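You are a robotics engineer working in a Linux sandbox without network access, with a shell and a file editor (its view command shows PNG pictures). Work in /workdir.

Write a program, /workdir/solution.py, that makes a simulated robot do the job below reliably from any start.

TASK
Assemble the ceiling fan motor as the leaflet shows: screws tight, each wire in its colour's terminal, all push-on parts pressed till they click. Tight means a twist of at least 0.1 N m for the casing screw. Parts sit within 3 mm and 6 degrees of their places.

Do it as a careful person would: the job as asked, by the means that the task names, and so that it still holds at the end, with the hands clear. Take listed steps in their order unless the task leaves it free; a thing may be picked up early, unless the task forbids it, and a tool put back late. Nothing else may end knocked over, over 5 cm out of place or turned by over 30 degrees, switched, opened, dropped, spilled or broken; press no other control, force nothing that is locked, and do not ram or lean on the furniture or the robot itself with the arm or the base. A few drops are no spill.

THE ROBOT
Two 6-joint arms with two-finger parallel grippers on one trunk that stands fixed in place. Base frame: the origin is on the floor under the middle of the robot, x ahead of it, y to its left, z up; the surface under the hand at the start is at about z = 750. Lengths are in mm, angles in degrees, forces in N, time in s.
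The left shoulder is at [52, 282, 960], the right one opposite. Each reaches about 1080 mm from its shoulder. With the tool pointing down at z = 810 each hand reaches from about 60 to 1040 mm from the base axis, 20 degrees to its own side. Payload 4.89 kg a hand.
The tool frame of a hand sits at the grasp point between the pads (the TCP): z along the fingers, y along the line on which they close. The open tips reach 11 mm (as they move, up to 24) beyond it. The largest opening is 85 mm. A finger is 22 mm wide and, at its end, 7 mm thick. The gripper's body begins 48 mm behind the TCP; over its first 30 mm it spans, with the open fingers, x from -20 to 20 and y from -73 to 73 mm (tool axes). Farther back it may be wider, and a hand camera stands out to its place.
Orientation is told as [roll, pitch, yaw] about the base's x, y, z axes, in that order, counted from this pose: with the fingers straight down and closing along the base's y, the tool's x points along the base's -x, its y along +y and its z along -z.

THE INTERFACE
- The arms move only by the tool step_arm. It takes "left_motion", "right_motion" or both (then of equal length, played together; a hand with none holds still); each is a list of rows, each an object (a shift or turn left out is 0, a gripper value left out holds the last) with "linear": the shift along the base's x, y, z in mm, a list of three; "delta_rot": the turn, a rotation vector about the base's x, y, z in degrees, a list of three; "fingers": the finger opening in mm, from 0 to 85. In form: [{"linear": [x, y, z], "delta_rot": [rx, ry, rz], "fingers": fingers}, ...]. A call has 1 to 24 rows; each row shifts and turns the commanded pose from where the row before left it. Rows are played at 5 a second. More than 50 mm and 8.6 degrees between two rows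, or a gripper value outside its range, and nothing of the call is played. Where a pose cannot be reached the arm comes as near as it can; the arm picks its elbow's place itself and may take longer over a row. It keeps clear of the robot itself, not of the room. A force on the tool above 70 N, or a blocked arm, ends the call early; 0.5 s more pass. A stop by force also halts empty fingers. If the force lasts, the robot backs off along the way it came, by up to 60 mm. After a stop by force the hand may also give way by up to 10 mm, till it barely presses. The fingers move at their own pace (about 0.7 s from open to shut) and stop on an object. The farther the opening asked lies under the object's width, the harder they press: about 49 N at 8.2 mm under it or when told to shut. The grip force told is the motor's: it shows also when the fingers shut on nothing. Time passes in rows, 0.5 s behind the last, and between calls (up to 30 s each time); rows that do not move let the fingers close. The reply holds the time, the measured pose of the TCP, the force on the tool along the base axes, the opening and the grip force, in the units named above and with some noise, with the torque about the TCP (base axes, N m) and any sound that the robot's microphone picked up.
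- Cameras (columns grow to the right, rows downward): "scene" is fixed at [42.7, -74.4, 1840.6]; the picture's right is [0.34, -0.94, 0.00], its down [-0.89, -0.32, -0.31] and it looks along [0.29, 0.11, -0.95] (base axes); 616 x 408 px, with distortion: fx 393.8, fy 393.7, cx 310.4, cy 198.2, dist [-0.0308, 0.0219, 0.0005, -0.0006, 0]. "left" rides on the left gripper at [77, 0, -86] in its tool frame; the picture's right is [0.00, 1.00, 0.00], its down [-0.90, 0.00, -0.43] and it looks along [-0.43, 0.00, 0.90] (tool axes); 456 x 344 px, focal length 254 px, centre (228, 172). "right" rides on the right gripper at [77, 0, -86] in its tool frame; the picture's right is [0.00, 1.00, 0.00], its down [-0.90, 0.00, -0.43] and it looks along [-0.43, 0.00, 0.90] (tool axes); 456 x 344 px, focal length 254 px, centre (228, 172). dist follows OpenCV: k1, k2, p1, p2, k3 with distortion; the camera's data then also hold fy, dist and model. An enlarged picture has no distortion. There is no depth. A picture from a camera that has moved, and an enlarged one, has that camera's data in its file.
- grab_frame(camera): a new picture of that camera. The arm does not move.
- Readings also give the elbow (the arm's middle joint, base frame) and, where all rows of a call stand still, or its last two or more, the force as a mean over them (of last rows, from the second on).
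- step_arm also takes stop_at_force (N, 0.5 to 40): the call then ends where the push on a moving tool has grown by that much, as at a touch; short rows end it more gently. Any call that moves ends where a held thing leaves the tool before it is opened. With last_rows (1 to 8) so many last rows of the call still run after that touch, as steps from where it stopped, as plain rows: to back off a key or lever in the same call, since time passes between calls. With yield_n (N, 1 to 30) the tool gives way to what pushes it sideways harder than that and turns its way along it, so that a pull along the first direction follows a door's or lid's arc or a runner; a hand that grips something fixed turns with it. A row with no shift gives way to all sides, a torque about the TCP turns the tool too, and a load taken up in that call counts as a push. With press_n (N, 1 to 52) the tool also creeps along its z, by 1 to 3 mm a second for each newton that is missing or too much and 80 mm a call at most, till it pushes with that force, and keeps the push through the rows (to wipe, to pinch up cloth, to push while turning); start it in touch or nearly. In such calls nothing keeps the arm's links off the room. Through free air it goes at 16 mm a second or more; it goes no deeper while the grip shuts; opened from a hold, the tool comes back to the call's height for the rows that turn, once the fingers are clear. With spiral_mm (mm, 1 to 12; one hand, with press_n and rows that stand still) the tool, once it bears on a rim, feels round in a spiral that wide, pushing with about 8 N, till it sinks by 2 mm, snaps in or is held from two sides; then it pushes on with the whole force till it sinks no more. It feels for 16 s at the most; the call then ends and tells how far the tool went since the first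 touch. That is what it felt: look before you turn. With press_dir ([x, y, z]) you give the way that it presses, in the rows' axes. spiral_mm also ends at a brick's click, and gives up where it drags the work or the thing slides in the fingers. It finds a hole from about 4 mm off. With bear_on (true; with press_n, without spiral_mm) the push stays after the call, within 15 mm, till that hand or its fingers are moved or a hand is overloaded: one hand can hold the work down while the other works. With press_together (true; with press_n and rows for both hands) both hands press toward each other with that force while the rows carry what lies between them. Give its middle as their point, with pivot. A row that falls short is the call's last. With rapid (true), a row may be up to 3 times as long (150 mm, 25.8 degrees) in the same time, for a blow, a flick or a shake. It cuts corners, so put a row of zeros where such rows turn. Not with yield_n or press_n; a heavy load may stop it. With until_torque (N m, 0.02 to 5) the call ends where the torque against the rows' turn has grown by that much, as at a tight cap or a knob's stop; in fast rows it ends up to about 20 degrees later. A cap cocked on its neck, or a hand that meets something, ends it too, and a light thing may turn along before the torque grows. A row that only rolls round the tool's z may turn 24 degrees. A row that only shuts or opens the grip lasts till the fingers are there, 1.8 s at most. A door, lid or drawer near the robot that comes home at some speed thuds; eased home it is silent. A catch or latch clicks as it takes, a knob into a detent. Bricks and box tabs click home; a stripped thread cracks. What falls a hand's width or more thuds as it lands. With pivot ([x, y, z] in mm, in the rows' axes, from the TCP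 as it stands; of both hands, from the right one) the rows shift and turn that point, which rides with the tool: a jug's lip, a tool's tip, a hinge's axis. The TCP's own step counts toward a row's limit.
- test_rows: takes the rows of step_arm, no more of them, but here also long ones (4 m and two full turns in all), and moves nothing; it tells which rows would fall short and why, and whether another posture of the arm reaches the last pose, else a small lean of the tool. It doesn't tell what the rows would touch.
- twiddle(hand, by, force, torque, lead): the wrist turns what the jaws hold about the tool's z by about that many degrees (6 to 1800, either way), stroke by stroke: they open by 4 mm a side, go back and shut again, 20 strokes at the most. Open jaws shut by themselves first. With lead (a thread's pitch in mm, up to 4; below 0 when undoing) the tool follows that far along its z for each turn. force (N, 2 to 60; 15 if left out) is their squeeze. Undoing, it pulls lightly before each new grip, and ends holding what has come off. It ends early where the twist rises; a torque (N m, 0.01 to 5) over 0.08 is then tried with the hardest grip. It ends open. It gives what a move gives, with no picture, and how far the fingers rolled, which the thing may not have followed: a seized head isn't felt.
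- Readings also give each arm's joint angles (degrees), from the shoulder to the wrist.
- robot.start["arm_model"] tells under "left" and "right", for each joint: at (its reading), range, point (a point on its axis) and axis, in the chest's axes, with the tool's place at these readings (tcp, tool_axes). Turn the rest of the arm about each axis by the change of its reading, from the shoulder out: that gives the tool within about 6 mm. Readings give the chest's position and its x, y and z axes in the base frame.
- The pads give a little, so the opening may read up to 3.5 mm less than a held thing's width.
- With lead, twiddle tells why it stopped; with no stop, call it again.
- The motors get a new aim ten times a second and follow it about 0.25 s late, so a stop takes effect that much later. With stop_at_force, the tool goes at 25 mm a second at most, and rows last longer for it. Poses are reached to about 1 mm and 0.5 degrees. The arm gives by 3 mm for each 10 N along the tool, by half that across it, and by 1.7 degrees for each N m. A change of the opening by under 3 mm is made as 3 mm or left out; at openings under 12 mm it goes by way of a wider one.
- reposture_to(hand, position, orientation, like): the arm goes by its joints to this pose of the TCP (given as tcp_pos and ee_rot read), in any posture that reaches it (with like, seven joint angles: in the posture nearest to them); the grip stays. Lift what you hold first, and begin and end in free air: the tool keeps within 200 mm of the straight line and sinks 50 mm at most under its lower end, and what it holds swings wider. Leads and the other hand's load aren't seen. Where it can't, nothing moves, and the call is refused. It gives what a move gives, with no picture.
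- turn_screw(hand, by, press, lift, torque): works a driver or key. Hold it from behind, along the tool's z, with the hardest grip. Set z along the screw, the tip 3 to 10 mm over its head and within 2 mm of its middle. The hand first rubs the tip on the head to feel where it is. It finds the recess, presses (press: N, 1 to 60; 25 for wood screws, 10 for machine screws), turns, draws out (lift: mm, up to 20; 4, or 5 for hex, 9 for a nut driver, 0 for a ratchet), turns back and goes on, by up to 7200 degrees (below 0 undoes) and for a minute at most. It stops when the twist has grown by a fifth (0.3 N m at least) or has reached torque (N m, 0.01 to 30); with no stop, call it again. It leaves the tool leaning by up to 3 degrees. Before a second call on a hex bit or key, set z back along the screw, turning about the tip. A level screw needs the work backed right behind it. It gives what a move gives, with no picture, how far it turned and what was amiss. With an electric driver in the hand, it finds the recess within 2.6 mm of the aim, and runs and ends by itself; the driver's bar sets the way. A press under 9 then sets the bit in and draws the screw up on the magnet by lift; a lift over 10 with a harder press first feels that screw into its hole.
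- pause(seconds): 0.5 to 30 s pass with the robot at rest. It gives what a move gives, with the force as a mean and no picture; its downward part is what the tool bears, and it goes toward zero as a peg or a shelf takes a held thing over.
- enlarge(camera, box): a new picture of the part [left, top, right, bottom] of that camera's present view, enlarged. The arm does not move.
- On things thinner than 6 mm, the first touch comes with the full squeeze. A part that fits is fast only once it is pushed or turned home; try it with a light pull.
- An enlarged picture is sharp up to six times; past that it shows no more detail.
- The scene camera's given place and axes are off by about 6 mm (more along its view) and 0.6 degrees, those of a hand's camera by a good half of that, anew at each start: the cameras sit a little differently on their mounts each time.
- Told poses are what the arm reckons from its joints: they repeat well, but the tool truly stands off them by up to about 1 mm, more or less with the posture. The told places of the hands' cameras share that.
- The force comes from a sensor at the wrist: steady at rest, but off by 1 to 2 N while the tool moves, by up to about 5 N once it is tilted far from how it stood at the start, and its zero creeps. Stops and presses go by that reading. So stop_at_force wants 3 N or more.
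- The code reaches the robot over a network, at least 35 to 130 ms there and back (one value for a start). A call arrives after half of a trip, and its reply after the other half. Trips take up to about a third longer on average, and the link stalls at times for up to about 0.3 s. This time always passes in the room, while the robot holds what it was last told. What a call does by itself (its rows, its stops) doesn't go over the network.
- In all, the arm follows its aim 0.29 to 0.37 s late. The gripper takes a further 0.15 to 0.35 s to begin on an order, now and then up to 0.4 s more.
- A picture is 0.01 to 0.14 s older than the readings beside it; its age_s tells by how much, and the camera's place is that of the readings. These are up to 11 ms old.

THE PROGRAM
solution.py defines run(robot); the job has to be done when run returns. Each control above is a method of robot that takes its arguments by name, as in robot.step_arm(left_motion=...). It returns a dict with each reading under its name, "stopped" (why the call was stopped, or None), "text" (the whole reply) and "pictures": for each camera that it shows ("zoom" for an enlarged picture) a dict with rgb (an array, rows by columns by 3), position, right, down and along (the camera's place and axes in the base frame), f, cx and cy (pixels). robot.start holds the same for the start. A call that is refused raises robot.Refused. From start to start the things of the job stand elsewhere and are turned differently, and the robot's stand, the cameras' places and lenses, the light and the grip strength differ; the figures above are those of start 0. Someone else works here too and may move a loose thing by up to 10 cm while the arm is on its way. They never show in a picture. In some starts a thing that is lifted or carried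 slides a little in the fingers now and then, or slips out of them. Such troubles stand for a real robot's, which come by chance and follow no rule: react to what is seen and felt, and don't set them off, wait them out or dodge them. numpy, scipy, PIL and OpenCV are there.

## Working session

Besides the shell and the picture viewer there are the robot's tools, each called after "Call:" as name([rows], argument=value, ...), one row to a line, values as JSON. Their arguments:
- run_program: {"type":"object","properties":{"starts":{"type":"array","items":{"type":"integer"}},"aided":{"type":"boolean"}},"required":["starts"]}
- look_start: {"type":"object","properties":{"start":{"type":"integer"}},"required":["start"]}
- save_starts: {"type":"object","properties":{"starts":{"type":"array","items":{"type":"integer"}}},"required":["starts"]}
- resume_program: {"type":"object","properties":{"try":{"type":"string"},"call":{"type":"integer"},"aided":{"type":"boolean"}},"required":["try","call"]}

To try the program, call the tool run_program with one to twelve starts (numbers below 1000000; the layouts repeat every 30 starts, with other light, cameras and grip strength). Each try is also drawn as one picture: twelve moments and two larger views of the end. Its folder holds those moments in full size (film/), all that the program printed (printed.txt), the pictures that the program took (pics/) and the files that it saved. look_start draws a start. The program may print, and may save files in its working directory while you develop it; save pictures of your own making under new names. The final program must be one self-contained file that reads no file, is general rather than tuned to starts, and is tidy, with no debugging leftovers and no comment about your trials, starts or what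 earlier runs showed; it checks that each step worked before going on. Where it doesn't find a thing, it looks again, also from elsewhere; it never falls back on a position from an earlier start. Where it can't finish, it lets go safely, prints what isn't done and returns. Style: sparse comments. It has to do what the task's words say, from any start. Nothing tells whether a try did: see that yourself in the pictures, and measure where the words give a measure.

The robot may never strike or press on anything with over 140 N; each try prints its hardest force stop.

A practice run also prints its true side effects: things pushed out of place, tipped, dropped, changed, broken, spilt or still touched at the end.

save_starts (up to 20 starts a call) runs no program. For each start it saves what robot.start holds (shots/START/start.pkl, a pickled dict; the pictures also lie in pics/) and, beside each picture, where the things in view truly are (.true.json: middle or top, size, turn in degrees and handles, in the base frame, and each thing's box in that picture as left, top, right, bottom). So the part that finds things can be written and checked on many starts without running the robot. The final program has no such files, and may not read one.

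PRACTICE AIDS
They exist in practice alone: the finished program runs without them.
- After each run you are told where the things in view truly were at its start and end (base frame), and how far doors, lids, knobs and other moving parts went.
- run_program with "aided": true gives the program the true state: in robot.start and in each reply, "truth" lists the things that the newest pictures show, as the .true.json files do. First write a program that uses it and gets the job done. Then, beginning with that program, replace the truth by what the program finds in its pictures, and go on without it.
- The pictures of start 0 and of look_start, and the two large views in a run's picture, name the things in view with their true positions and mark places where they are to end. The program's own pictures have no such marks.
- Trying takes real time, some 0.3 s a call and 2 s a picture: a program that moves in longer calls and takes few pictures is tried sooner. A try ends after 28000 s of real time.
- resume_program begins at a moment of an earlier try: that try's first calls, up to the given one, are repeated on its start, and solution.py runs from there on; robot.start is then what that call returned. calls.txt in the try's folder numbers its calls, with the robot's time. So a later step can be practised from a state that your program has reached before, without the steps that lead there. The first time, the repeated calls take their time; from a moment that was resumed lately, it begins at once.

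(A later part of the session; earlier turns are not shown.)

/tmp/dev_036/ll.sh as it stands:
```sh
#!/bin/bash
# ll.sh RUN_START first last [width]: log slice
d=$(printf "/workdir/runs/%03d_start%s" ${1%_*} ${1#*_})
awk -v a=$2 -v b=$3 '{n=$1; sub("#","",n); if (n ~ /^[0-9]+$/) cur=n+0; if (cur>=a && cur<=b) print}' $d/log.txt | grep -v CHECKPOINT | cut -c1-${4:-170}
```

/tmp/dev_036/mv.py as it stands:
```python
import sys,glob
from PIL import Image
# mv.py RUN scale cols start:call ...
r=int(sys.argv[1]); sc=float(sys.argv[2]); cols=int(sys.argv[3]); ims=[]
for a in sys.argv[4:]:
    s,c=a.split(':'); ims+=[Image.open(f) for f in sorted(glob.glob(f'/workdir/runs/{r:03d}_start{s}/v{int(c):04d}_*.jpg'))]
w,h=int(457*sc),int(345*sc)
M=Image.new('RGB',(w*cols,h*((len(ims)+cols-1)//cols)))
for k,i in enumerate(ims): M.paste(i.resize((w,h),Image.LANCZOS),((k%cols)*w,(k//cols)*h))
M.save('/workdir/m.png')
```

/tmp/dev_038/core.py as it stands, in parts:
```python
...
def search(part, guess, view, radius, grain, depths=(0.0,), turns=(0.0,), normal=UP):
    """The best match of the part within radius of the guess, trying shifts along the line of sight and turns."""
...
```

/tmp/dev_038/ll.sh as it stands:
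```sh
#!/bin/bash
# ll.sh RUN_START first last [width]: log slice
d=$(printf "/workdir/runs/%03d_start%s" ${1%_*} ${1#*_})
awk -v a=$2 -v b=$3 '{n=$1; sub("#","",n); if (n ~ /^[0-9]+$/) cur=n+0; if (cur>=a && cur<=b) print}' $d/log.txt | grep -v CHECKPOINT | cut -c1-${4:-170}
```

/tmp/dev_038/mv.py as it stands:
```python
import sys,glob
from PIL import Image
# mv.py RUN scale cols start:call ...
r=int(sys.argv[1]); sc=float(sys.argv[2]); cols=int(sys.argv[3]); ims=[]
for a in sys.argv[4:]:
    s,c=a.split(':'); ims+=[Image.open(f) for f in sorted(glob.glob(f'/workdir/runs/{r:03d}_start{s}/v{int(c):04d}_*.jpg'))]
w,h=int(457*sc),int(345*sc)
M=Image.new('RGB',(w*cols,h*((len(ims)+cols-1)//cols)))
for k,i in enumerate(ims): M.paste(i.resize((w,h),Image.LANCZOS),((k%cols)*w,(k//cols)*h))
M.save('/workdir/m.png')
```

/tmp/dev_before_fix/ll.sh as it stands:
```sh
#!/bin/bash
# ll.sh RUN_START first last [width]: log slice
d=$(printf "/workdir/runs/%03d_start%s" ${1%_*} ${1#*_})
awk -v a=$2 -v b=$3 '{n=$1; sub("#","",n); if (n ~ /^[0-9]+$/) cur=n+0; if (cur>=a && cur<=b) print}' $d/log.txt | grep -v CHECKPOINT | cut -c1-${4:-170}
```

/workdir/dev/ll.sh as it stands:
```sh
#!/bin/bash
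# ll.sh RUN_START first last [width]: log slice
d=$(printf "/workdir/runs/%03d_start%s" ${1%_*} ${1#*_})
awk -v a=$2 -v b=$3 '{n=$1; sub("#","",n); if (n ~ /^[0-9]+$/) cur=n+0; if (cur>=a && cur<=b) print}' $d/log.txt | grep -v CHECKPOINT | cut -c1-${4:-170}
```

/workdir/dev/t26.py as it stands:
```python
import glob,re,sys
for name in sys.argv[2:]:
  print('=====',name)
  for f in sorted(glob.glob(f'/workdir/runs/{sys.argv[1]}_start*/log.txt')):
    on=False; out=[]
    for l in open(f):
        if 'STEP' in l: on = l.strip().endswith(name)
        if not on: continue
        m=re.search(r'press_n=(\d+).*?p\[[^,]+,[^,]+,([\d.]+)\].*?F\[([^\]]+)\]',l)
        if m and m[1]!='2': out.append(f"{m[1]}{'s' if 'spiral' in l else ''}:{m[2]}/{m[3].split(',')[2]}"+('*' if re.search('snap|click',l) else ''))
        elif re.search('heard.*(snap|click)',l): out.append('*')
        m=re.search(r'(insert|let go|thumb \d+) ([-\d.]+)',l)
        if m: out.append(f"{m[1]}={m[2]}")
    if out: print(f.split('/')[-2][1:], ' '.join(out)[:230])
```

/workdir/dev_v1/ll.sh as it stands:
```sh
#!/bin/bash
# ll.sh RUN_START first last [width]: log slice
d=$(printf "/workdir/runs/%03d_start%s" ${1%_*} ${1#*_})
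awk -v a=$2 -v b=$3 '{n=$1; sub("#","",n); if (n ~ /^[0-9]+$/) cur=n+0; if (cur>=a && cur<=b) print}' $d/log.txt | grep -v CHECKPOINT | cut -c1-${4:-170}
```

```bash
cd /workdir && python3 dev/t26.py '03[268]' 'capacitor' 'red wire' 'rubber cap' | cut -c1-150; dev/ll.sh 38_127 1128 1160 200 | grep -v test;  python3 dev/mv.py 38 1.3 2 127:1146 127:1152
```

```text
===== capacitor
32_start10 15:905.9/12.9 28:905.3/26.1 38:900.2/31.4* let go=-2.33
32_start12 15:899.9/11.4* let go=-1.98
36_start44 insert=3.86 15:902.6/13.9 28:899.2/25.5* let go=-1.54
36_start47 insert=4.47 15:905.1/13.4 28:901.0/23.5* let go=-1.23
36_start48 insert=8.00 15:905.8/13.7 28:904.0/26.0 38:898.9/34.4* let go=-2.57
36_start49 insert=6.39 15:904.4/12.0 28:900.2/23.1* let go=-2.01
36_start61 insert=4.62 15:904.6/13.2 28:903.2/26.4 38:898.2/32.8* let go=-2.39
38_start121 insert=7.83 15:904.6/11.0 28:903.0/26.5 38:897.8/33.5* let go=-3.47
38_start125 insert=5.39 15:905.0/13.2 28:901.0/22.0* let go=-2.31
38_start126 insert=6.95 15:905.2/11.9 28:903.3/26.3 38:898.9/33.0* let go=-2.65
38_start127 insert=2.01 15:902.2/12.5 28:898.4/25.2* let go=-2.49
38_start133 insert=7.59 15:904.9/10.8 28:903.2/28.0 38:899.1/34.2* let go=-2.41
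38_start134 insert=8.63 15:904.9/11.3 28:902.4/25.7 38:897.8/34.4* let go=-2.48
38_start135 insert=2.30 15:903.0/14.5 28:901.7/26.2 38:897.7/36.4* let go=-3.50
38_start136 insert=8.09 15:905.0/9.1 28:903.5/26.7 38:902.4/37.2 let go=1.79 15:920.8/14.1 28:920.4/28.9 40:917.4/3.8* thumb 1=-0.37
38_start137 insert=20.76 12s:910.8/2.5 15:910.5/14.0 28:905.6/23.6* let go=4.36
38_start138 insert=4.23 15:903.4/10.6 28:901.4/25.2* let go=-1.36
===== red wire
32_start10 * let go=1.39
32_start12 * let go=0.45
36_start44 insert=1.97 15:894.3/12.8* let go=0.87
36_start47 insert=0.82 15:891.6/13.2* let go=-0.48
36_start48 insert=1.30 15:895.6/13.4 28:894.7/26.5* let go=0.10
36_start49 * insert=1.47 let go=1.47
36_start61 insert=1.24 15:894.5/12.6* let go=0.24
38_start121 * insert=-0.33 let go=-0.33
38_start125 insert=1.69 15:895.6/11.9* let go=0.19
38_start126 insert=1.68 15:894.0/14.5* let go=0.48
38_start127 * insert=0.95 let go=0.95
38_start133 insert=1.07 15:894.0/13.5* let go=-0.43
38_start134 insert=0.91 15:893.7/13.2* let go=-0.19
38_start135 insert=1.69 15:898.1/12.9* let go=0.49
38_start136 insert=1.37 15:894.7/12.4* let go=0.17
38_start137 * insert=5.57 12s:898.1/8.6 let go=4.77
38_start138 insert=1.21 15:893.4/14.0* let go=-0.40
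===== rubber cap
32_start10 10:910.9/9.2 let go=1.35 15:918.9/13.9 28:917.8/28.6* thumb 1=2.73
32_start12 10:912.1/14.8 let go=2.16 15:918.4/16.3 28:917.2/26.4* thumb 1=2.29
36_start44 insert=1.88 10:910.7/9.3 let go=1.89 15:917.8/13.8* thumb 1=2.03
36_start47 insert=1.38 10:910.6/10.1 let go=1.18 15:918.5/14.4 28:917.3/28.2* thumb 1=1.90
36_start48 insert=2.31 10:912.8/9.3 let go=3.41 15:919.0/16.2 28:918.0/27.9* thumb 1=1.02
36_start49 insert=2.80 10:913.6/10.6 let go=2.71 15:918.7/15.0 28:917.8/27.9* thumb 1=1.24
36_start61 insert=1.31 10:911.7/9.4 let go=1.51 15:918.6/16.1 28:918.4/27.1 40:917.5/39.3* thumb 1=1.47
38_start121 insert=1.93 10:911.0/9.1 let go=1.93 15:918.3/14.5 28:917.1/27.9* thumb 1=1.24
38_start125 insert=1.70 10:912.3/8.8 let go=1.70 15:919.0/14.7 28:917.9/27.1* thumb 1=0.48
38_start126 insert=1.72 10:912.7/8.7 let go=1.82 15:918.8/14.7 28:917.7/27.0* thumb 1=1.48
38_start133 insert=2.29 10:911.9/9.3 let go=2.39 15:919.1/14.8 28:918.0/27.2* thumb 1=1.35
38_start134 insert=1.51 10:910.1/9.5 let go=1.01 15:918.5/14.1 28:917.7/26.8* thumb 1=1.55
38_start135 insert=1.82 10:913.3/9.4 let go=1.82 15:919.9/15.3 28:918.6/28.1* thumb 1=0.62
38_start136 insert=1.79 10:911.8/8.3 let go=1.99 15:918.3/15.8 28:917.4/26.4* thumb 1=1.20
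38_start138 insert=10.92 12s:913.2/0.8 10:913.0/8.8 let go=2.81 15:919.4/15.0 28:918.3/26.7* thumb 1=1.94
  1128 R1  p[429.0,-270.0,810.3] r[0.1,-0.3,-0.1] F[0.9,1.4,0.5] op7.6 g51 
  1129 R5  p[428.2,-269.8,835.0] r[0.1,-0.3,-0.1] F[1.1,1.2,-0.1] op7.6 g51 
  1131 R14  p[481.2,29.0,972.3] r[0.0,-0.2,-1.3] F[0.7,0.7,0.1] op3.3 g45 
#1132 t2591 in hand black wire <0.0,-0.1,16.2 t179.9 b121 y-117.5> <-0.1,-0.1,15.7 t179.1 b171 y-17.3> 0.69
  1133 R2  p[480.3,28.9,972.4] r[-0.1,-0.7,-1.8] F[1.3,0.3,0.5] op3.3 g46 
  1134 R2  p[480.2,28.8,972.3] r[0.4,-0.7,-1.8] F[1.0,1.0,0.2] op3.3 g46 
  1135 R24 stop_at_force=8 p[481.1,28.1,923.4] r[0.4,-0.7,-1.3] F[0.7,1.0,0.8] op3.3 g45 
  1136 R16 stop_at_force=8 p[480.5,28.0,891.9] r[-0.1,-0.7,-1.3] F[0.9,1.1,0.4] op3.3 g45 
#1136 t2603 insert -4.78 [480.0,28.9,897.6]
  1137 R4 press_n=15 p[480.5,28.1,872.1] r[-0.1,-0.7,-1.3] F[0.9,0.9,0.7] op3.3 g45 
  1138 R4 press_n=28 p[481.2,28.0,849.4] r[-0.1,-0.7,-1.3] F[0.8,1.3,2.8] op3.3 g45 
  1139 R4 press_n=38 p[484.3,30.7,848.7] r[0.4,-1.4,-1.3] F[2.4,2.1,33.7] op2.6 g46 
  1140 R4 press_n=2 p[481.6,28.1,848.7] r[0.0,-0.9,-1.3] F[2.0,1.3,3.3] op2.6 g45 
#1140 t2609 TROUBLE Trouble('the black wire slipped out')
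  1142 R3  p[481.1,27.9,958.1] r[-0.1,-0.6,-1.3] F[0.7,1.1,0.4] op2.6 g45 
  1143 R7  f=85 p[506.6,59.5,940.5] r[0.0,0.1,0.2] F[0.5,0.9,0.5] op85.1 g0 heard: thud
  1145 R1  p[506.5,59.5,945.5] r[0.0,0.1,0.2] F[0.6,1.3,0.2] op85.1 g0 
  1146 R5  f=85 p[455.5,59.6,946.0] r[0.0,-0.1,0.2] F[1.0,1.1,0.2] op85.1 g0 
#1147 t2616 measure terminal holder <466.5,57.3,865.5 t0.0 b54 y171.8> 0.25
  1149 R15  f=85 p[466.7,100.4,941.1] r[0.0,-0.2,89.7] F[0.8,1.0,0.5] op85.1 g0 
  1151 R5  f=85 p[465.8,49.0,921.3] r[0.0,0.3,90.2] F[0.6,1.2,0.6] op85.1 g0 
#1152 t2623 measure terminal holder <467.9,61.3,865.8 t0.0 b-108 y179.5> 0.27
  1154 R24  f=85 p[466.2,19.4,939.3] r[0.1,-0.3,-90.1] F[0.6,1.2,0.6] op85.1 g0 
  1155 R2  p[466.0,19.5,939.4] r[0.1,-0.3,-90.1] F[0.7,1.4,0.6] op85.1 g0 
  1157 R5  f=85 p[466.2,69.5,921.8] r[0.1,0.2,-90.0] F[0.8,1.1,0.8] op85.1 g0 
#1158 t2633 measure terminal holder <467.9,60.8,865.4 t0.0 b67 y177.8> 0.26
#1158 t2633 TROUBLE Miss('the terminal holder is not seen clearly')
  1160 R1  p[466.5,69.1,922.9] r[0.2,0.2,-90.0] F[1.0,1.3,0.8] op85.1 g0 
```

View /workdir/m.png

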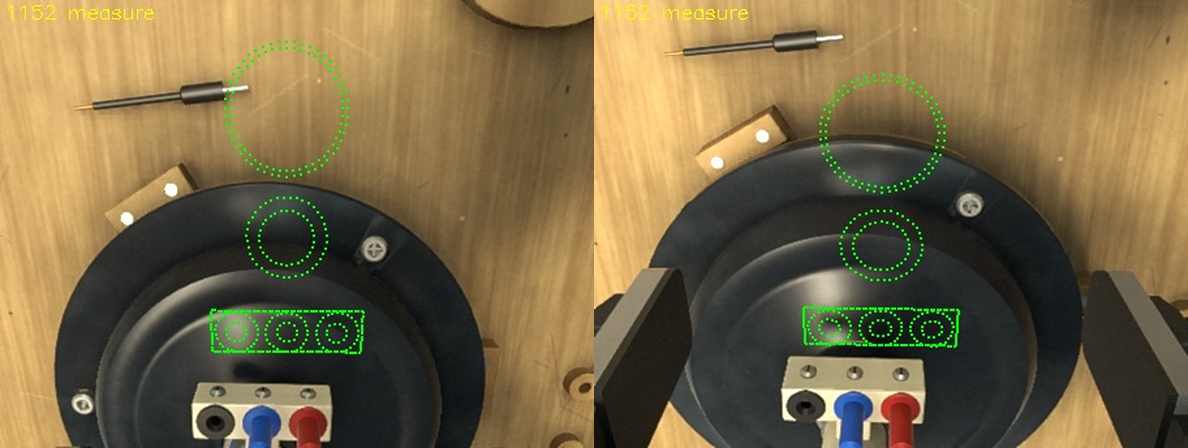

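```bash
cd /workdir && dev/ll.sh 38_127 1108 1133 260 | grep -v test; sed -n '1127,1134p' runs/038_start127/calls.txt | cut -c1-700; ls runs/038_start127/film; python3 dev/mv.py 38 1.0 3 127:1121 127:1122 127:1132
```

```text
  1109 R1  p[248.4,-16.7,836.4] r[0.3,0.3,-0.2] F[0.8,1.0,0.2] op85.1 g0 
  1110 R7  f=85 p[298.9,-103.5,851.0] r[-0.2,-0.2,0.3] F[0.9,1.5,-0.1] op85.1 g0 
  1112 R5  f=85 p[248.9,-103.7,831.7] r[-0.2,-0.1,-0.2] F[0.9,1.1,0.7] op85.1 g0 
#1113 t2559 inspect black wire right <258.0,-107.0,757.8 t84.2 b89 y89.3> 0.47
  1115 R1  p[249.1,-102.9,836.1] r[-0.2,-0.2,-0.2] F[0.6,1.0,0.2] op85.1 g0 
  1116 R13  f=85 p[471.6,-272.9,880.9] r[0.1,0.1,-0.1] F[0.7,0.8,0.2] op85.1 g0 
  1118 R5  f=85 p[419.9,-273.4,861.2] r[0.1,0.1,0.3] F[1.0,0.9,1.0] op85.1 g0 
#1119 t2568 inspect black wire right <428.7,-270.0,795.0 t0.2 b173 y0.0> 0.82
#1120 t2568 pick black wire right <428.6,-270.0,809.0 t180.0 b0 y180.0> 7.30 21.30 3.88
  1121 R1  p[419.9,-273.4,865.4] r[0.1,0.1,0.3] F[1.0,0.9,0.6] op85.1 g0 
  1122 R2  f=21 p[429.3,-269.5,864.7] r[0.1,0.1,-0.2] F[0.9,1.1,0.5] op21.1 g0 
  1123 R2  p[429.7,-270.4,865.8] r[0.1,0.1,-0.2] F[0.6,1.1,0.2] op21.1 g0 
  1124 R2  p[428.7,-270.2,864.6] r[-0.4,0.1,0.3] F[0.5,1.1,0.3] op21.1 g0 
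  1125 R24 stop_at_force=4 p[428.9,-270.0,819.7] r[0.1,-0.3,0.3] F[1.0,1.2,0.8] op21.1 g0 
  1126 R5 stop_at_force=4 p[429.0,-270.0,810.2] r[0.1,-0.3,-0.1] F[0.9,1.3,0.7] op21.1 g0 
  1127 R1  f=0 p[429.0,-270.0,810.3] r[0.1,-0.3,-0.1] F[0.9,1.3,0.7] op7.6 g51 
  1128 R1  p[429.0,-270.0,810.3] r[0.1,-0.3,-0.1] F[0.9,1.4,0.5] op7.6 g51 
  1129 R5  p[428.2,-269.8,835.0] r[0.1,-0.3,-0.1] F[1.1,1.2,-0.1] op7.6 g51 
  1131 R14  p[481.2,29.0,972.3] r[0.0,-0.2,-1.3] F[0.7,0.7,0.1] op3.3 g45 
#1132 t2591 in hand black wire <0.0,-0.1,16.2 t179.9 b121 y-117.5> <-0.1,-0.1,15.7 t179.1 b171 y-17.3> 0.69
  1133 R2  p[480.3,28.9,972.4] r[-0.1,-0.7,-1.8] F[1.3,0.3,0.5] op3.3 g46 
1127 2584.4 s step_arm
1128 2585.3 s step_arm
1129 2587.1 s step_arm
1130 2587.2 s test_rows
1131 2590.8 s step_arm
1132 2590.8 s enlarge
1133 2592.3 s step_arm
1134 2593.5 s step_arm
00_0s.png
01_46s.png
02_127s.png
03_208s.png
04_333s.png
05_512s.png
06_828s.png
07_1153s.png
08_1463s.png
09_1865s.png
10_2314s.png
11_2827s.png
```

View /workdir/m.png

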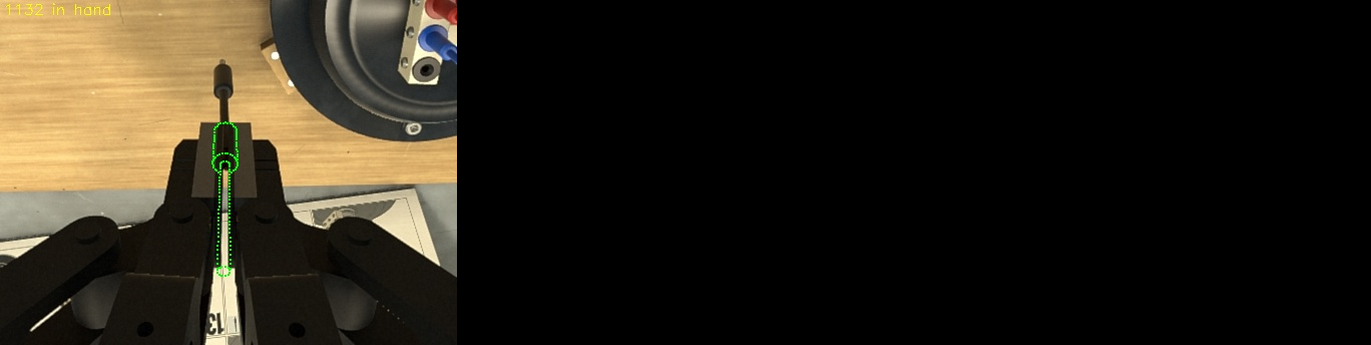

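```bash
cd /workdir && for s in 126 136; do n=$(grep -m1 "stops so far" runs/038_start$s/log.txt | awk '{print $1}'); echo "== $s $n"; dev/ll.sh 38_$s $((n-9)) $((n+4)) 250; done; dev/ll.sh 38_125 896 903 300
```

```text
== 126 314
  306 L6  f=85 p[457.2,160.1,838.3] r[0.0,0.0,-0.3] F[-0.3,0.4,-0.5] op85.3 g0 
#307 t458 inspect screw left <452.9,150.8,766.9 t80.4 b72 y71.1> 0.82
#308 t458 pick screw left <450.0,141.8,787.7 t180.0 b0 y-107.7> 5.70 17.70 2.41
  309 L11  f=18 p[449.9,141.9,806.5] r[-0.1,-0.2,72.3] F[-0.4,0.7,0.2] op17.9 g0 
  310 L2  p[450.1,141.9,805.4] r[0.1,0.3,72.2] F[-0.3,0.4,0.3] op17.9 g0 
  311 L2  p[450.2,141.8,806.7] r[-0.1,-0.2,72.8] F[-0.7,0.6,0.2] op17.9 g0 
  312 L13 stop_at_force=4 p[450.4,141.9,786.2] r[0.0,-0.2,72.2] F[-0.2,0.4,0.2] op17.9 g0 TOUCH
  313 L1  p[450.1,141.9,787.4] r[-0.1,-0.2,72.2] F[-0.4,0.6,-0.5] op17.9 g0 
  314 L1  f=0 p[452.0,140.7,792.2] r[-0.3,-0.1,72.2] F[-0.5,-0.1,2.5] op0.0 g37 stops so far: 1, the hardest at 70 N stopped in row 1 (left hand): the force on the tool passed its limit at 70 N (the readings are from after the stop); the commanded po
  315 L1  p[452.2,140.7,792.2] r[-0.3,-0.1,72.2] F[-0.3,0.1,2.3] op0.0 g37 stops so far: 1, the hardest at 70 N
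  316 L1  f=18 p[452.2,140.8,792.1] r[-0.3,-0.1,72.2] F[-0.2,0.6,-0.3] op17.9 g0 stops so far: 1, the hardest at 70 N
  317 L1  p[449.5,142.0,805.5] r[-0.4,-0.1,72.2] F[-0.1,0.7,-0.5] op17.9 g0 stops so far: 1, the hardest at 70 N
#317 t477 TROUBLE Trouble('the fingers missed the screw')
== 136 862
  853 L4 press_n=28 p[567.1,43.9,903.5] r[-0.1,0.0,-90.4] F[-3.5,5.4,26.7] op26.5 g56 
  854 L4 press_n=38 p[567.3,44.3,902.4] r[0.0,-0.1,-90.4] F[-5.2,7.2,37.2] op26.5 g56 
  855 L4 press_n=2 p[567.1,43.9,903.1] r[-0.1,0.2,-90.3] F[1.8,1.3,4.2] op26.5 g56 
#855 t1946 let go 1.79 0
  856 L1  f=34 p[567.1,43.8,903.1] r[-0.1,0.2,-90.3] F[0.0,1.3,0.4] op35.2 g0 
  857 L1  p[565.5,43.3,934.4] r[-0.4,0.0,-90.3] F[0.9,0.9,0.1] op35.2 g0 
  858 L1  f=0 p[565.4,43.3,934.4] r[-0.5,0.0,-90.3] F[0.3,0.8,0.0] op0.0 g43 
  859 L10 stop_at_force=5.0 p[565.1,43.4,921.4] r[0.1,-0.3,-90.3] F[0.7,0.9,1.4] op0.0 g43 TOUCH
  860 L4 press_n=15 p[565.7,43.8,920.8] r[0.3,0.0,-90.4] F[-0.7,3.8,14.1] op0.0 g46 
  861 L4 press_n=28 p[566.1,44.3,920.4] r[0.4,-0.1,-90.4] F[-3.0,7.3,28.9] op0.0 g46 
  862 L4 press_n=40 p[566.8,44.6,917.4] r[0.3,-0.2,-90.3] F[-0.4,0.8,3.8] op0.0 g43 heard: snap stops so far: 1, the hardest at 70 N stopped in row 4 (left hand): the force on the tool passed its limit at 70 N (the readings are from after the stop); 
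  863 L4 press_n=2 p[566.6,44.5,917.6] r[0.4,-0.1,-90.3] F[0.1,0.8,2.7] op0.0 g44 stops so far: 1, the hardest at 70 N
#863 t1958 thumb 1 -0.37
  864 L1  p[565.6,43.5,935.1] r[-0.1,-0.3,-90.3] F[0.8,0.8,-0.2] op0.0 g43 stops so far: 1, the hardest at 70 N
#864 t1958 STEP 19 red wire
  866 L15  f=85 p[606.2,9.9,939.5] r[0.1,0.5,0.2] F[0.7,1.2,0.2] op85.1 g0 stops so far: 1, the hardest at 70 N
  896 R2  p[666.8,-286.0,810.9] r[0.0,-0.2,0.0] F[-1.2,-0.6,-0.2] op38.1 g0 
  897 R8 stop_at_force=4 p[666.9,-286.0,795.9] r[0.1,0.2,0.0] F[-0.9,-0.8,-0.2] op38.1 g0 
  898 R1  f=20 p[666.9,-285.9,796.4] r[0.1,0.3,0.1] F[-2.0,-0.6,2.2] op18.5 g34 
  899 R1  p[667.0,-285.8,795.8] r[0.1,0.2,0.0] F[-1.2,-0.2,-0.2] op22.4 g16 stopped in row 1 (right hand): the held thing left the tool; the commanded pose is now the measured one
  900 R5  p[666.6,-285.8,803.0] r[0.1,0.2,0.0] F[-1.1,-0.8,-1.0] op21.1 g4 stopped in row 2 (right hand): the held thing left the tool; the commanded pose is now the measured one
  901 R3  p[666.6,-285.8,803.0] r[0.1,0.2,0.0] F[-1.0,-0.6,-1.2] op21.6 g5 
#901 t2025 TROUBLE Trouble('the right arm was stopped on its way')
  902 R7  p[602.6,-158.7,812.7] r[-0.1,0.1,0.1] F[-1.2,-0.1,-0.1] op21.6 g5 
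  903 R14 stop_at_force=5.0 p[602.5,-160.7,796.4] r[-0.1,0.1,0.1] F[-1.0,-0.3,0.8] op21.6 g6 TOUCH
```

```bash
cd /workdir && for s in 135 133 137 138 126 127 121 134 125 136; do echo -n "$s: "; grep -E "snug|TROUBLE Miss|STEP 1[123]| head " runs/038_start$s/log.txt | awk '/snug/{last=$4"/"$5} / head /{printf "h%s ", $(NF)} /TROUBLE/{printf "%s MISS(%s) ", last, $6; last=""} /STEP/{printf "%s | ", last; last=""} END{print ""}' | cut -c1-250; done; dev/ll.sh 38_121 596 640 210
```

```text
135: h0.98 h0.99 h0.98 h0.90 0.38/27.05 | h0.83 0.39/27.49 | h0.79 0.28/27.93 | h0.73 h0.93 h0.97 
133: h0.97 h0.99 h0.99 h0.88 hdown') 0.32/30.70 MISS(jams) h0.51 0.37/24.78 | h0.93  MISS(has) h0.92  MISS(has) h0.50 0.28/23.82 | h0.92  MISS(has) h0.76 0.31/24.22 | h0.96 h0.94 h0.96 
137: h0.96 h0.99 h0.99 h0.79 0.30/24.36 | h0.95 0.30/24.21 | h0.59 0.29/24.12 | h0.89 h0.97 h0.91  MISS(wire)  MISS(wire)  MISS(wire)  MISS(wire)  MISS(wire)  MISS(wire)  MISS(wire)  MISS(wire)  MISS(wire) 
138: h0.96 h0.99 h0.99 h0.59 0.32/23.18 | h0.56  MISS(has) h0.58 0.33/23.82 | h0.59 0.28/23.28 | h0.97 h0.96 h0.93 
126: h0.95 h0.99 h0.98 h0.60 0.28/23.23 | h0.53 0.28/23.27 | h0.56 0.38/23.22 | h0.92 h0.65 h0.66 
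127: h0.98 h0.99 h0.99 h0.91  MISS(has) h0.91  MISS(has) h0.90 hdown') 0.28/28.85 MISS(jams) h0.95 0.35/24.87 | h0.93  MISS(has) h0.97 0.45/24.01 | h0.92 0.28/25.89 | h0.87 h0.94 h0.98  MISS(holder)  MISS(holder)  MISS(holder)  MISS(holder)  MISS(holder) 
121: h0.96 h0.97 h0.69 h0.48 h0.57 hdown') 0.28/30.13 MISS(jams) h0.61 0.37/26.03 | h0.53 hdown') 0.30/30.32 MISS(jams) h0.51 0.32/23.94 | h0.53 0.29/26.03 | h0.93 h0.90 h0.90 
134: h0.94 h0.98 h0.99 h0.91 0.30/23.71 | h0.94 0.28/23.84 | h0.96 0.28/23.56 | h0.94 h0.95 h0.88 
125: h0.97 h0.98 h0.99 h0.55 0.28/22.95 | h0.54 0.28/22.47 | h0.60  MISS(has) h0.75 0.37/22.61 | h0.87 h0.96 h0.96 
136: h0.89 h0.98 h0.98 h0.82  MISS(has) h0.56 0.29/24.09 | h0.93 0.30/23.72 | h0.91 0.28/23.73 | h0.98 h0.67 h0.98 
  596 Lturn_screw by=1930.0 press=10 lift=4 torque=0.22 p[499.7,12.2,988.0] r[-0.1,-0.3,-154.8] F[-0.9,0.4,0.5]T[-0.07,-0.13,0.0] op29.6 g46 turned: 776.0
  597 Lturn_screw by=1154.0 press=10 lift=4 torque=0.22 p[499.9,11.8,990.0] r[0.0,-0.2,-172.3] F[-1.0,1.1,0.7]T[-0.16,-0.13,-0.01] op29.6 g46 turned: 581.0
  598 Lturn_screw by=573.0 press=10 lift=4 torque=0.22 p[500.3,11.6,984.1] r[0.1,0.1,-0.4] F[-1.2,0.5,0.3]T[-0.07,-0.24,0.0] op29.6 g46 turned: 571.0
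  599 L4 press_n=10 p[500.5,11.2,983.2] r[0.1,0.1,-0.4] F[-1.7,0.7,10.0] op29.6 g46 
  600 L22 press_n=10 until_torque=0.22 p[499.9,11.3,982.8] r[0.1,-0.1,-24.4] F[-2.0,0.7,10.3] op29.6 g45 
#600 t1177 slow 1952.00 0.01 [500.5,11.9,804.1] [0.0,0.5,178.7] [500.2,12.0,804.5] False
  601 L22 press_n=10 until_torque=0.22 p[499.6,11.6,982.8] r[0.0,-0.2,-48.5] F[-1.6,0.5,10.3] op29.6 g46 
#601 t1182 slow 1976.20 0.00 [500.1,11.5,804.1] [0.2,0.3,178.7] [500.1,11.9,804.1] False
  602 L22 press_n=10 until_torque=0.22 p[499.7,11.5,982.7] r[0.0,-0.1,-72.6] F[-2.0,0.3,10.3] op29.6 g46 
#602 t1188 slow 2000.20 0.01 [499.9,11.7,804.0] [0.4,0.3,178.7] [499.9,11.8,804.1] False
  603 L22 press_n=10 until_torque=0.22 p[499.4,11.9,982.9] r[0.2,-0.2,-96.4] F[-1.5,0.1,7.5] op29.6 g46 
#603 t1193 slow 2024.10 0.02 [500.2,11.7,804.2] [0.5,0.2,178.7] [499.9,11.8,804.0] False
  604 L22 press_n=10 until_torque=0.22 p[499.4,11.7,982.8] r[0.2,-0.1,-120.5] F[-1.9,0.4,10.4] op29.6 g45 
#604 t1198 slow 2048.20 0.01 [500.1,11.4,804.1] [0.4,0.1,178.7] [499.9,11.6,804.2] False
  605 L22 press_n=10 until_torque=0.22 p[499.2,11.6,982.8] r[0.2,0.0,-144.4] F[-1.8,1.2,10.4] op29.6 g46 
#605 t1203 slow 2072.10 0.01 [499.9,11.3,804.1] [0.4,0.0,178.7] [499.9,11.6,804.1] False
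  606 L22 press_n=10 until_torque=0.22 p[499.3,12.0,982.7] r[0.2,0.0,-168.5] F[-2.1,0.5,10.6] op29.6 g46 
#606 t1208 slow 2096.20 0.02 [499.8,11.5,804.0] [0.4,-0.1,178.7] [499.8,11.5,804.1] False
  607 L22 press_n=10 until_torque=0.22 p[499.2,11.9,982.6] r[0.1,0.1,167.6] F[-2.2,0.7,10.6] op29.6 g46 
#607 t1213 slow 2120.00 0.02 [499.8,11.5,803.9] [0.4,-0.1,178.7] [499.8,11.5,804.0] False
  608 L4 press_n=2 p[499.2,12.0,982.7] r[0.1,0.1,167.6] F[-2.0,0.2,1.6] op29.6 g46 
  609 L4 stop_at_force=8 p[499.1,11.9,989.4] r[0.2,0.1,167.6] F[-1.5,0.6,0.7] op29.6 g46 
  610 L11  p[498.9,11.9,989.2] r[0.1,-0.2,-124.5] F[-1.7,0.9,0.9] op29.6 g46 
  611 L11  p[499.0,12.0,989.1] r[0.1,-0.2,-56.6] F[-1.4,0.4,0.6] op29.6 g45 
  612 L11  p[499.1,12.0,989.3] r[-0.2,-0.2,11.4] F[-1.7,0.3,1.0] op29.6 g46 
  613 L11  p[499.3,12.7,989.4] r[-0.4,0.0,79.7] F[-1.4,0.1,0.7] op29.6 g45 
  614 L2  p[498.5,11.9,987.7] r[-0.4,0.0,79.7] F[-1.4,-0.1,0.9] op29.6 g46 
  615 L6 press_n=10 p[498.7,12.0,982.5] r[-0.4,-0.1,79.7] F[-2.3,0.6,8.9] op29.6 g45 
  616 L22 press_n=10 until_torque=0.22 p[499.2,11.5,982.5] r[-0.2,-0.3,55.7] F[-2.1,1.3,10.9] op29.6 g46 
#616 t1236 slow 2144.00 0.01 [500.1,11.6,803.8] [0.4,-0.1,178.7] [499.8,11.5,803.9] False
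  617 L22 press_n=10 until_torque=0.22 p[499.2,11.5,982.4] r[-0.1,-0.4,32.0] F[-2.2,0.7,10.5] op29.6 g46 
#617 t1241 slow 2167.70 0.02 [500.1,11.7,803.7] [0.4,-0.0,178.7] [499.9,11.5,803.8] False
  618 L22 press_n=10 until_torque=0.22 p[499.2,12.0,982.3] r[-0.1,-0.4,7.7] F[-1.5,0.1,10.7] op29.6 g46 
#618 t1246 slow 2192.00 0.00 [500.1,11.8,803.6] [0.4,-0.0,178.7] [499.9,11.5,803.7] False
  619 L22 press_n=10 until_torque=0.22 p[499.0,11.5,982.3] r[0.1,-0.4,-16.2] F[-1.5,0.4,10.7] op29.6 g46 
#619 t1252 slow 2215.90 0.00 [499.8,11.5,803.6] [0.5,-0.0,178.7] [499.9,11.6,803.6] False
  620 L22 press_n=10 until_torque=0.22 p[499.3,11.0,982.0] r[0.2,-0.3,-40.1] F[-2.0,0.7,8.7] op29.6 g47 
#620 t1258 slow 2239.80 0.12 [500.1,11.1,803.3] [0.5,-0.0,178.7] [499.9,11.6,803.6] False
  621 L22 press_n=10 until_torque=0.22 p[499.2,10.8,982.0] r[0.3,-0.2,-61.1] F[-1.6,-0.3,2.9] op29.6 g45 stopped in row 19 (left hand): the torque grew by the amount asked; the commanded pose is now the measure
#621 t1266 slow 2260.70 0.00 [500.1,11.1,803.3] [0.5,-0.0,178.7] [499.9,11.5,803.3] True
  622 L3 press_n=10 p[499.3,10.7,982.0] r[0.3,-0.1,-61.6] F[-1.9,-0.1,8.7] op29.6 g46 
#622 t1267 snug 0.25 30.13
  623 L3 press_n=10 p[499.4,10.6,982.0] r[0.3,-0.1,-62.6] F[-2.1,-0.1,8.8] op29.6 g46 
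#623 t1269 snug 0.28 30.13
  624 L3  p[499.4,10.3,982.1] r[0.2,0.0,-61.8] F[-2.2,-0.1,10.9] op29.6 g46 
#624 t1270 unwind -0.03
  625 L4 press_n=2 p[499.3,10.4,982.3] r[0.3,-0.1,-61.8] F[-1.7,-0.5,1.0] op29.6 g46 
  626 L13 stop_at_force=8 p[499.6,10.4,1007.2] r[0.3,-0.1,-61.8] F[-1.1,0.0,0.3] op29.6 g46 
  627 L4  p[499.7,10.5,1007.7] r[0.3,-0.1,-30.4] F[-1.3,0.0,0.2] op29.6 g45 
#627 t1276 TROUBLE Miss('a screw jams before its head is down')
  628 L5  p[481.9,11.9,1100.9] r[-0.2,0.0,0.2] F[-1.4,0.2,0.5] op29.6 g46 
  629 R24  f=85 p[481.2,-160.6,984.3] r[-0.4,59.9,-90.4] F[-1.5,-1.4,1.3] op85.1 g0 
  630 L3  p[482.0,11.9,1100.9] r[-0.2,0.0,0.2] F[-1.6,-0.2,1.2] op29.6 g46 
  632 L7  p[482.0,11.8,1100.9] r[0.1,0.0,110.2] F[-1.2,0.0,0.6] op29.6 g46 
  634 L12  p[482.2,11.6,1101.1] r[-0.1,0.0,-109.5] F[-1.1,-0.1,0.8] op29.6 g46 
  636 R14  p[452.0,-319.7,1072.3] r[0.1,0.2,0.4] F[-1.0,0.3,0.1] op85.1 g0 
  637 R9  p[429.1,-360.8,1439.1] r[-0.1,0.0,-0.2] F[-0.3,-0.5,0.0] op85.1 g0 
#637 t1297 bit [0.1,-0.9,178.7] [-0.3,0.2,186.3] 0.53
  638 L8  p[500.3,12.2,1026.1] r[0.3,0.1,-74.9] F[-1.8,0.2,1.2] op29.6 g46 
  640 L21  p[499.7,12.5,1026.3] r[-0.2,-0.2,74.8] F[-1.7,-0.1,1.3] op29.6 g46 
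```

```bash
cd /workdir && for f in runs/03[68]_start*/log.txt; do awk '/pick rubber cap/{on=1} on&&/f=2[01] /{k=3} k>0{match($0,/op[0-9.]+ g[0-9]+/); printf "%s%s | ", substr($0,RSTART,RLENGTH), ($0~/left the tool/?" LEFT":""); k--; if(!k){on=0; print FILENAME}}' $f; done; dev/ll.sh 38_133 1250 1258 200; dev/ll.sh 38_133 283 295 200;  dev/ll.sh 38_121 505 526 200 | grep -v test
```

```text
op21.7 g5 | op21.7 g5 | op21.7 g5 | runs/036_start44/log.txt
op21.6 g5 | op21.6 g6 | op21.6 g5 | runs/036_start47/log.txt
op22.4 g6 LEFT | op22.0 g4 | op22.0 g4 | runs/036_start48/log.txt
op21.2 g6 | op21.2 g6 | op21.2 g6 | runs/036_start49/log.txt
op21.8 g4 | op21.8 g4 | op21.8 g4 | runs/036_start61/log.txt
op22.1 g6 | op22.1 g5 | op22.1 g5 | runs/038_start121/log.txt
op18.5 g34 | op22.4 g16 LEFT | op21.1 g4 LEFT | runs/038_start125/log.txt
op22.0 g6 | op22.0 g5 | op22.0 g5 | runs/038_start125/log.txt
op21.6 g5 | op21.6 g5 | op21.6 g6 | runs/038_start126/log.txt
op21.2 g16 | op24.1 g0 LEFT | op38.2 g0 | runs/038_start133/log.txt
op22.0 g5 | op22.0 g5 | op22.0 g5 | runs/038_start133/log.txt
op21.6 g6 | op21.6 g6 | op21.6 g6 | runs/038_start134/log.txt
op29.0 g1 LEFT | op21.7 g6 | op21.7 g3 | runs/038_start135/log.txt
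op21.6 g5 | op21.6 g6 | op21.6 g6 | runs/038_start136/log.txt
op21.5 g6 | op21.5 g6 | op21.5 g6 | runs/038_start138/log.txt
  1250 R3  f=38 p[645.1,-228.0,812.1] r[0.2,0.0,0.0] F[-0.3,0.0,1.9] op37.4 g0 
  1251 R2  p[644.4,-227.6,811.3] r[-0.5,-0.2,0.0] F[-0.4,-0.1,1.0] op37.4 g0 
  1252 R2  p[644.4,-227.6,811.3] r[0.2,0.0,0.0] F[-0.1,0.6,1.0] op37.4 g0 
  1253 R8 stop_at_force=4 p[644.4,-228.1,795.8] r[0.2,0.0,0.0] F[-0.9,0.6,1.0] op37.4 g0 
  1254 R1  f=20 p[644.4,-228.0,796.1] r[-0.2,0.3,0.0] F[-1.2,0.3,3.9] op21.2 g16 
  1255 R1  p[644.2,-227.9,795.7] r[-0.2,0.3,0.0] F[-0.8,0.3,0.1] op24.1 g0 stopped in row 1 (right hand): the held thing left the tool; the commanded pose is now the measured one
  1256 R1  f=38 p[644.2,-228.0,795.6] r[-0.2,0.3,0.0] F[-1.2,0.2,0.2] op38.2 g0 
  1257 R1  p[644.4,-227.4,811.3] r[0.3,0.0,0.0] F[-0.8,0.2,-0.5] op38.2 g0 
#1257 t2865 TROUBLE Trouble('the fingers missed the rubber cap')
  283 L6  f=85 p[488.3,322.6,845.0] r[0.0,-0.1,0.2] F[0.2,-0.3,0.5] op85.3 g0 
#284 t439 inspect screw left <478.4,314.8,766.0 t78.4 b58 y61.5> 0.83
#285 t439 pick screw left <473.4,307.0,787.1 t180.0 b0 y-122.2> 5.70 17.70 1.93
  286 L9  f=18 p[473.4,306.7,804.9] r[0.1,-0.2,57.6] F[-0.2,0.1,0.2] op18.0 g0 
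  287 L2  p[473.0,306.4,805.4] r[0.1,0.3,58.0] F[-0.2,0.0,0.4] op18.0 g0 
  288 L2  p[473.2,307.2,805.4] r[-0.3,-0.1,57.7] F[-0.3,-0.3,0.0] op18.0 g0 
  289 L12 stop_at_force=4 p[473.6,307.2,786.3] r[0.2,0.0,57.7] F[-0.2,-0.2,0.8] op18.0 g0 TOUCH
  290 L1  p[473.6,307.2,787.3] r[0.3,0.0,57.7] F[-0.1,-0.5,0.4] op18.0 g0 
  291 L1  f=0 p[473.7,307.2,787.3] r[0.3,0.0,57.7] F[-0.1,-0.5,0.2] op0.0 g47 
  292 L1  p[473.7,307.2,787.3] r[0.3,0.0,57.7] F[0.1,-0.5,0.3] op0.0 g47 
  293 L1  f=18 p[473.7,307.2,787.3] r[0.3,0.0,57.7] F[-0.1,-0.5,0.3] op18.0 g0 
  294 L1  p[473.4,307.1,805.1] r[-0.3,0.0,58.2] F[-0.2,-0.2,-0.3] op18.0 g0 
#294 t457 TROUBLE Trouble('the fingers missed the screw')
  505 R2  p[448.3,181.7,929.1] r[44.3,0.2,0.1] F[-1.0,-0.9,0.5] op22.7 g0 
  506 R10 stop_at_force=5.0 p[448.3,195.6,915.6] r[44.3,0.2,0.1] F[0.4,-0.4,0.5] op22.7 g0 
  507 R1  f=0 p[448.3,195.6,915.5] r[44.3,0.2,0.1] F[-0.1,-0.6,1.0] op10.4 g46 
  508 R1  p[448.3,195.6,915.5] r[44.3,0.2,0.1] F[0.3,-0.8,0.8] op10.4 g46 
  509 L1  f=17 p[452.6,236.6,906.9] r[-0.1,35.1,90.1] F[0.3,0.6,0.8] op16.8 g0 
  510 L5  p[452.3,279.9,968.4] r[-0.2,35.1,90.1] F[0.4,1.1,0.7] op16.8 g0 
  511 L15  p[429.8,360.1,1440.1] r[0.1,0.1,-0.3] F[-0.8,-0.2,0.6] op16.8 g0 
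  513 R12  p[368.5,-72.1,868.1] r[0.3,0.0,61.5] F[0.0,0.1,0.9] op10.4 g46 
#514 t862 in hand screw <-4.1,-0.1,29.6 t180.0 b-106 y58.3> <-5.2,-0.1,26.5 t179.3 b147 y-156.4> 0.83
  515 R2  p[368.5,-72.9,868.3] r[0.2,-0.7,61.5] F[-0.3,-0.5,0.7] op10.4 g45 
  516 R23 stop_at_force=8 p[368.5,-73.2,826.6] r[0.2,-0.7,61.5] F[-0.7,-0.4,0.8] op10.4 g46 TOUCH
#516 t869 insert 4.20 [368.8,-72.5,822.6]
#516 t869 let go 4.20 0
  517 R1  f=18 p[368.7,-73.2,826.7] r[0.6,-0.5,61.5] F[-0.8,-0.4,1.5] op19.2 g0 
  519 R1  p[368.2,-73.4,859.3] r[0.6,-0.5,61.5] F[-0.5,-0.2,-0.6] op19.2 g0 
  520 R15  f=85 p[430.2,-102.0,892.1] r[-0.1,0.0,-30.0] F[-0.5,-0.7,-0.1] op85.1 g0 
  522 R6  f=85 p[373.8,-70.1,876.7] r[-0.1,0.0,-29.9] F[-0.6,0.6,0.8] op85.1 g0 
#523 t878 measure screw head <371.3,-67.8,805.7 t0.0 b0 y1.5> <372.9,-64.4,805.7 t2.4 b-58 y1.5> 0.69
#523 t878 NOT HOME <372.9,-64.4,796.1 t2.4 b-58 y1.5>
#523 t878 pick screw right <371.5,-68.9,825.2 t180.0 b0 y-120.0> 11 19 6.00
  524 R12  f=19 p[370.8,-69.7,852.3] r[0.0,0.2,59.7] F[-0.5,-0.3,0.6] op19.2 g0 
  525 R3 stop_at_force=5.0 p[370.9,-69.8,837.8] r[0.3,-0.2,60.1] F[-1.0,-0.2,0.2] op19.2 g0 
  526 R2  p[370.9,-69.7,837.8] r[-0.4,-0.1,60.1] F[-0.6,0.0,0.2] op19.2 g0 
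```

```bash
cd /workdir && cat > dev/t27.py <<'EOF'
import glob,re,sys
rows=[]
for f in sorted(glob.glob(f'/workdir/runs/{sys.argv[1]}_start*/log.txt')):
    L=[l for l in open(f) if 'truth' not in l]
    for i,l in enumerate(L):
        if 'pick screw' in l and ' 5.70 ' in l:
            zt=None; z=None
            for m in L[i+1:i+14]:
                p=re.search(r'p\[[^,]+,[^,]+,([\d.]+)\] r\[([^,]+),([^,]+),',m)
                if not p: continue
                if 'TOUCH' in m: zt=float(p[1])
                if 'f=0' in m:
                    op=float(re.search(r'op([\d.]+)',m)[1]); fz=re.search(r'F\[[^,]+,[^,]+,([^\]]+)',m)[1]
                    rows.append((round(z-zt,1) if zt else -9,op,fz,f.split('/')[-2],l.split()[4],m.split()[0])); break
                z=float(p[1])
print(len(rows))
for r in sorted(rows): print(r[:3] if 3<r[1]<7 else r,end=' ')
EOF
python3 dev/t27.py '03[78]'; dev/ll.sh 38_133 295 312 200 | grep -E "inspect|pick|TOUCH|f=0"; python3 dev/mv.py 38 1.0 4 133:284 126:307
```

```text
67
(0.7, 4.4, '0.1') (0.8, 4.3, '0.1') (0.8, 4.4, '0.3') (0.8, 4.5, '0.3') (0.8, 4.7, '-0.6') (0.8, 4.7, '0.1') (0.8, 4.7, '0.4') (0.8, 4.8, '0.3') (0.8, 4.8, '0.6') (0.8, 4.8, '0.9') (0.9, 4.5, '0.2') (0.9, 4.7, '0.3') (0.9, 4.7, '0.5') (0.9, 4.7, '0.5') (0.9, 4.8, '-0.4') (0.9, 4.8, '0.5') (0.9, 4.8, '0.9') (0.9, 4.9, '0.0') (0.9, 5.0, '0.5') (0.9, 5.0, '0.5') (1.0, 0.0, '0.2', '038_start133', 'left', '291') (1.0, 0.0, '9.9', '037_start49', 'left', '68') (1.0, 4.4, '-0.1') (1.0, 4.4, '-0.3') (1.0, 4.4, '0.2') (1.0, 4.4, '0.6') (1.0, 4.4, '0.7') (1.0, 4.7, '-0.3') (1.0, 4.7, '0.0') (1.0, 4.7, '0.6') (1.0, 4.7, '1.0') (1.0, 4.8, '-0.2') (1.0, 4.8, '-0.2') (1.0, 4.8, '-0.4') (1.0, 4.8, '0.0') (1.0, 4.8, '0.1') (1.0, 4.8, '0.2') (1.0, 4.8, '0.3') (1.0, 4.8, '1.1') (1.0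, 4.8, '1.3') (1.0, 4.9, '-0.4') (1.0, 4.9, '0.2') (1.0, 4.9, '0.6') (1.0, 4.9, '0.8') (1.1, 4.3, '-0.4') (1.1, 4.3, '0.3') (1.1, 4.5, '0.2') (1.1, 4.7, '-0.8') (1.1, 4.8, '-0.6') (1.1, 4.8, '0.3') (1.1, 4.8, '0.3') (1.1, 4.8, '0.6') (1.1, 4.8, '1.8') (1.1, 4.9, '0.2') (1.1, 5.0, '0.5') (1.2, 0.0, '2.5', '038_start126', 'left', '314') (1.2, 4.3, '0.2') (1.2, 4.3, '1.0') (1.2, 4.8, '-0.3') (1.2, 4.8, '-0.3') (1.2, 4.8, '-0.3') (1.2, 4.8, '0.2') (1.2, 4.8, '0.8') (1.2, 4.8, '0.8') (1.3, 4.7, '0.0') (1.3, 4.8, '0.4') (1.3, 5.0, '2.0') #306 t472 inspect screw left <504.3,323.2,728.5 t28.5 b176 y173.2> 0.03
```

```bash
cd /workdir && dev/ll.sh 38_133 295 560 200 | grep -E "inspect|STEP|spot" | head -30; dev/ll.sh 38_126 317 345 200 | grep -E "inspect|STEP|spot"
```

```text
#306 t472 inspect screw left <504.3,323.2,728.5 t28.5 b176 y173.2> 0.03
#310 t477 spot screw (([-97.0,179.0] 0.41) ([-153.0,160.0] 0.41) ([-162.0,147.0] 0.26))
#315 t485 inspect screw left <416.0,284.2,765.4 t80.4 b-96 y-95.3> 0.83
#349 t551 STEP 8 screw
#361 t572 inspect screw left <357.5,260.8,775.7 t23.3 b-3 y-0.5> 0.48
#365 t576 spot screw (([-218.0,262.0] 0.45) ([-218.0,-68.0] 0.35) ([-226.0,155.0] 0.33) ([-227.0,120.0] 0.32) ([-222.0,-22.0] 0.28))
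#381 t595 inspect screw right <294.2,379.8,754.4 t79.6 b-82 y-81.9> 0.87
#403 t631 inspect screw right <554.3,-110.1,765.6 t79.8 b-93 y-94.4> 0.81
#435 t693 STEP 9 screw
#448 t712 inspect screw right <300.7,34.4,742.9 t75.6 b-2 y-3.4> 0.28
#452 t718 spot screw (([-226.0,-70.0] 0.47) ([-226.0,-100.0] 0.39) ([-226.0,-54.0] 0.39) ([-151.0,162.0] 0.38) ([-226.0,4.0] 0.33))
#457 t726 inspect screw right <275.7,36.4,741.8 t28.7 b-116 y-113.3> 0.29
#463 t733 inspect screw right <275.8,1.9,767.4 t31.9 b-100 y-100.6> 0.23
#469 t741 inspect screw right <274.7,47.9,739.3 t2.2 b-178 y-0.0> 0.35
#475 t756 inspect screw left <357.5,260.0,775.6 t25.2 b14 y13.3> 0.48
#481 t764 inspect screw left <299.7,129.4,743.6 t79.6 b-1 y1.4> 0.24
#488 t780 inspect screw right <301.2,89.6,742.1 t81.4 b0 y0.1> 0.24
#494 t795 inspect screw left <297.6,256.2,769.4 t59.7 b-1 y-2.9> 0.26
#500 t802 inspect screw left <299.8,229.3,744.1 t79.8 b-0 y-0.2> 0.22
#507 t817 inspect screw right <300.4,89.0,743.7 t82.0 b0 y1.7> 0.28
#513 t825 inspect screw right <299.3,64.1,757.2 t72.6 b4 y4.9> 0.30
#519 t839 inspect screw left <357.7,260.4,774.4 t20.6 b-7 y4.9> 0.48
#525 t848 inspect screw left <533.2,230.9,766.1 t79.6 b-157 y-149.7> 0.80
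#546 t882 inspect screw left <553.3,309.5,765.7 t79.8 b-100 y-109.9> 0.81
#328 t492 inspect screw left <462.5,147.2,766.9 t80.1 b46 y40.0> 0.77
```

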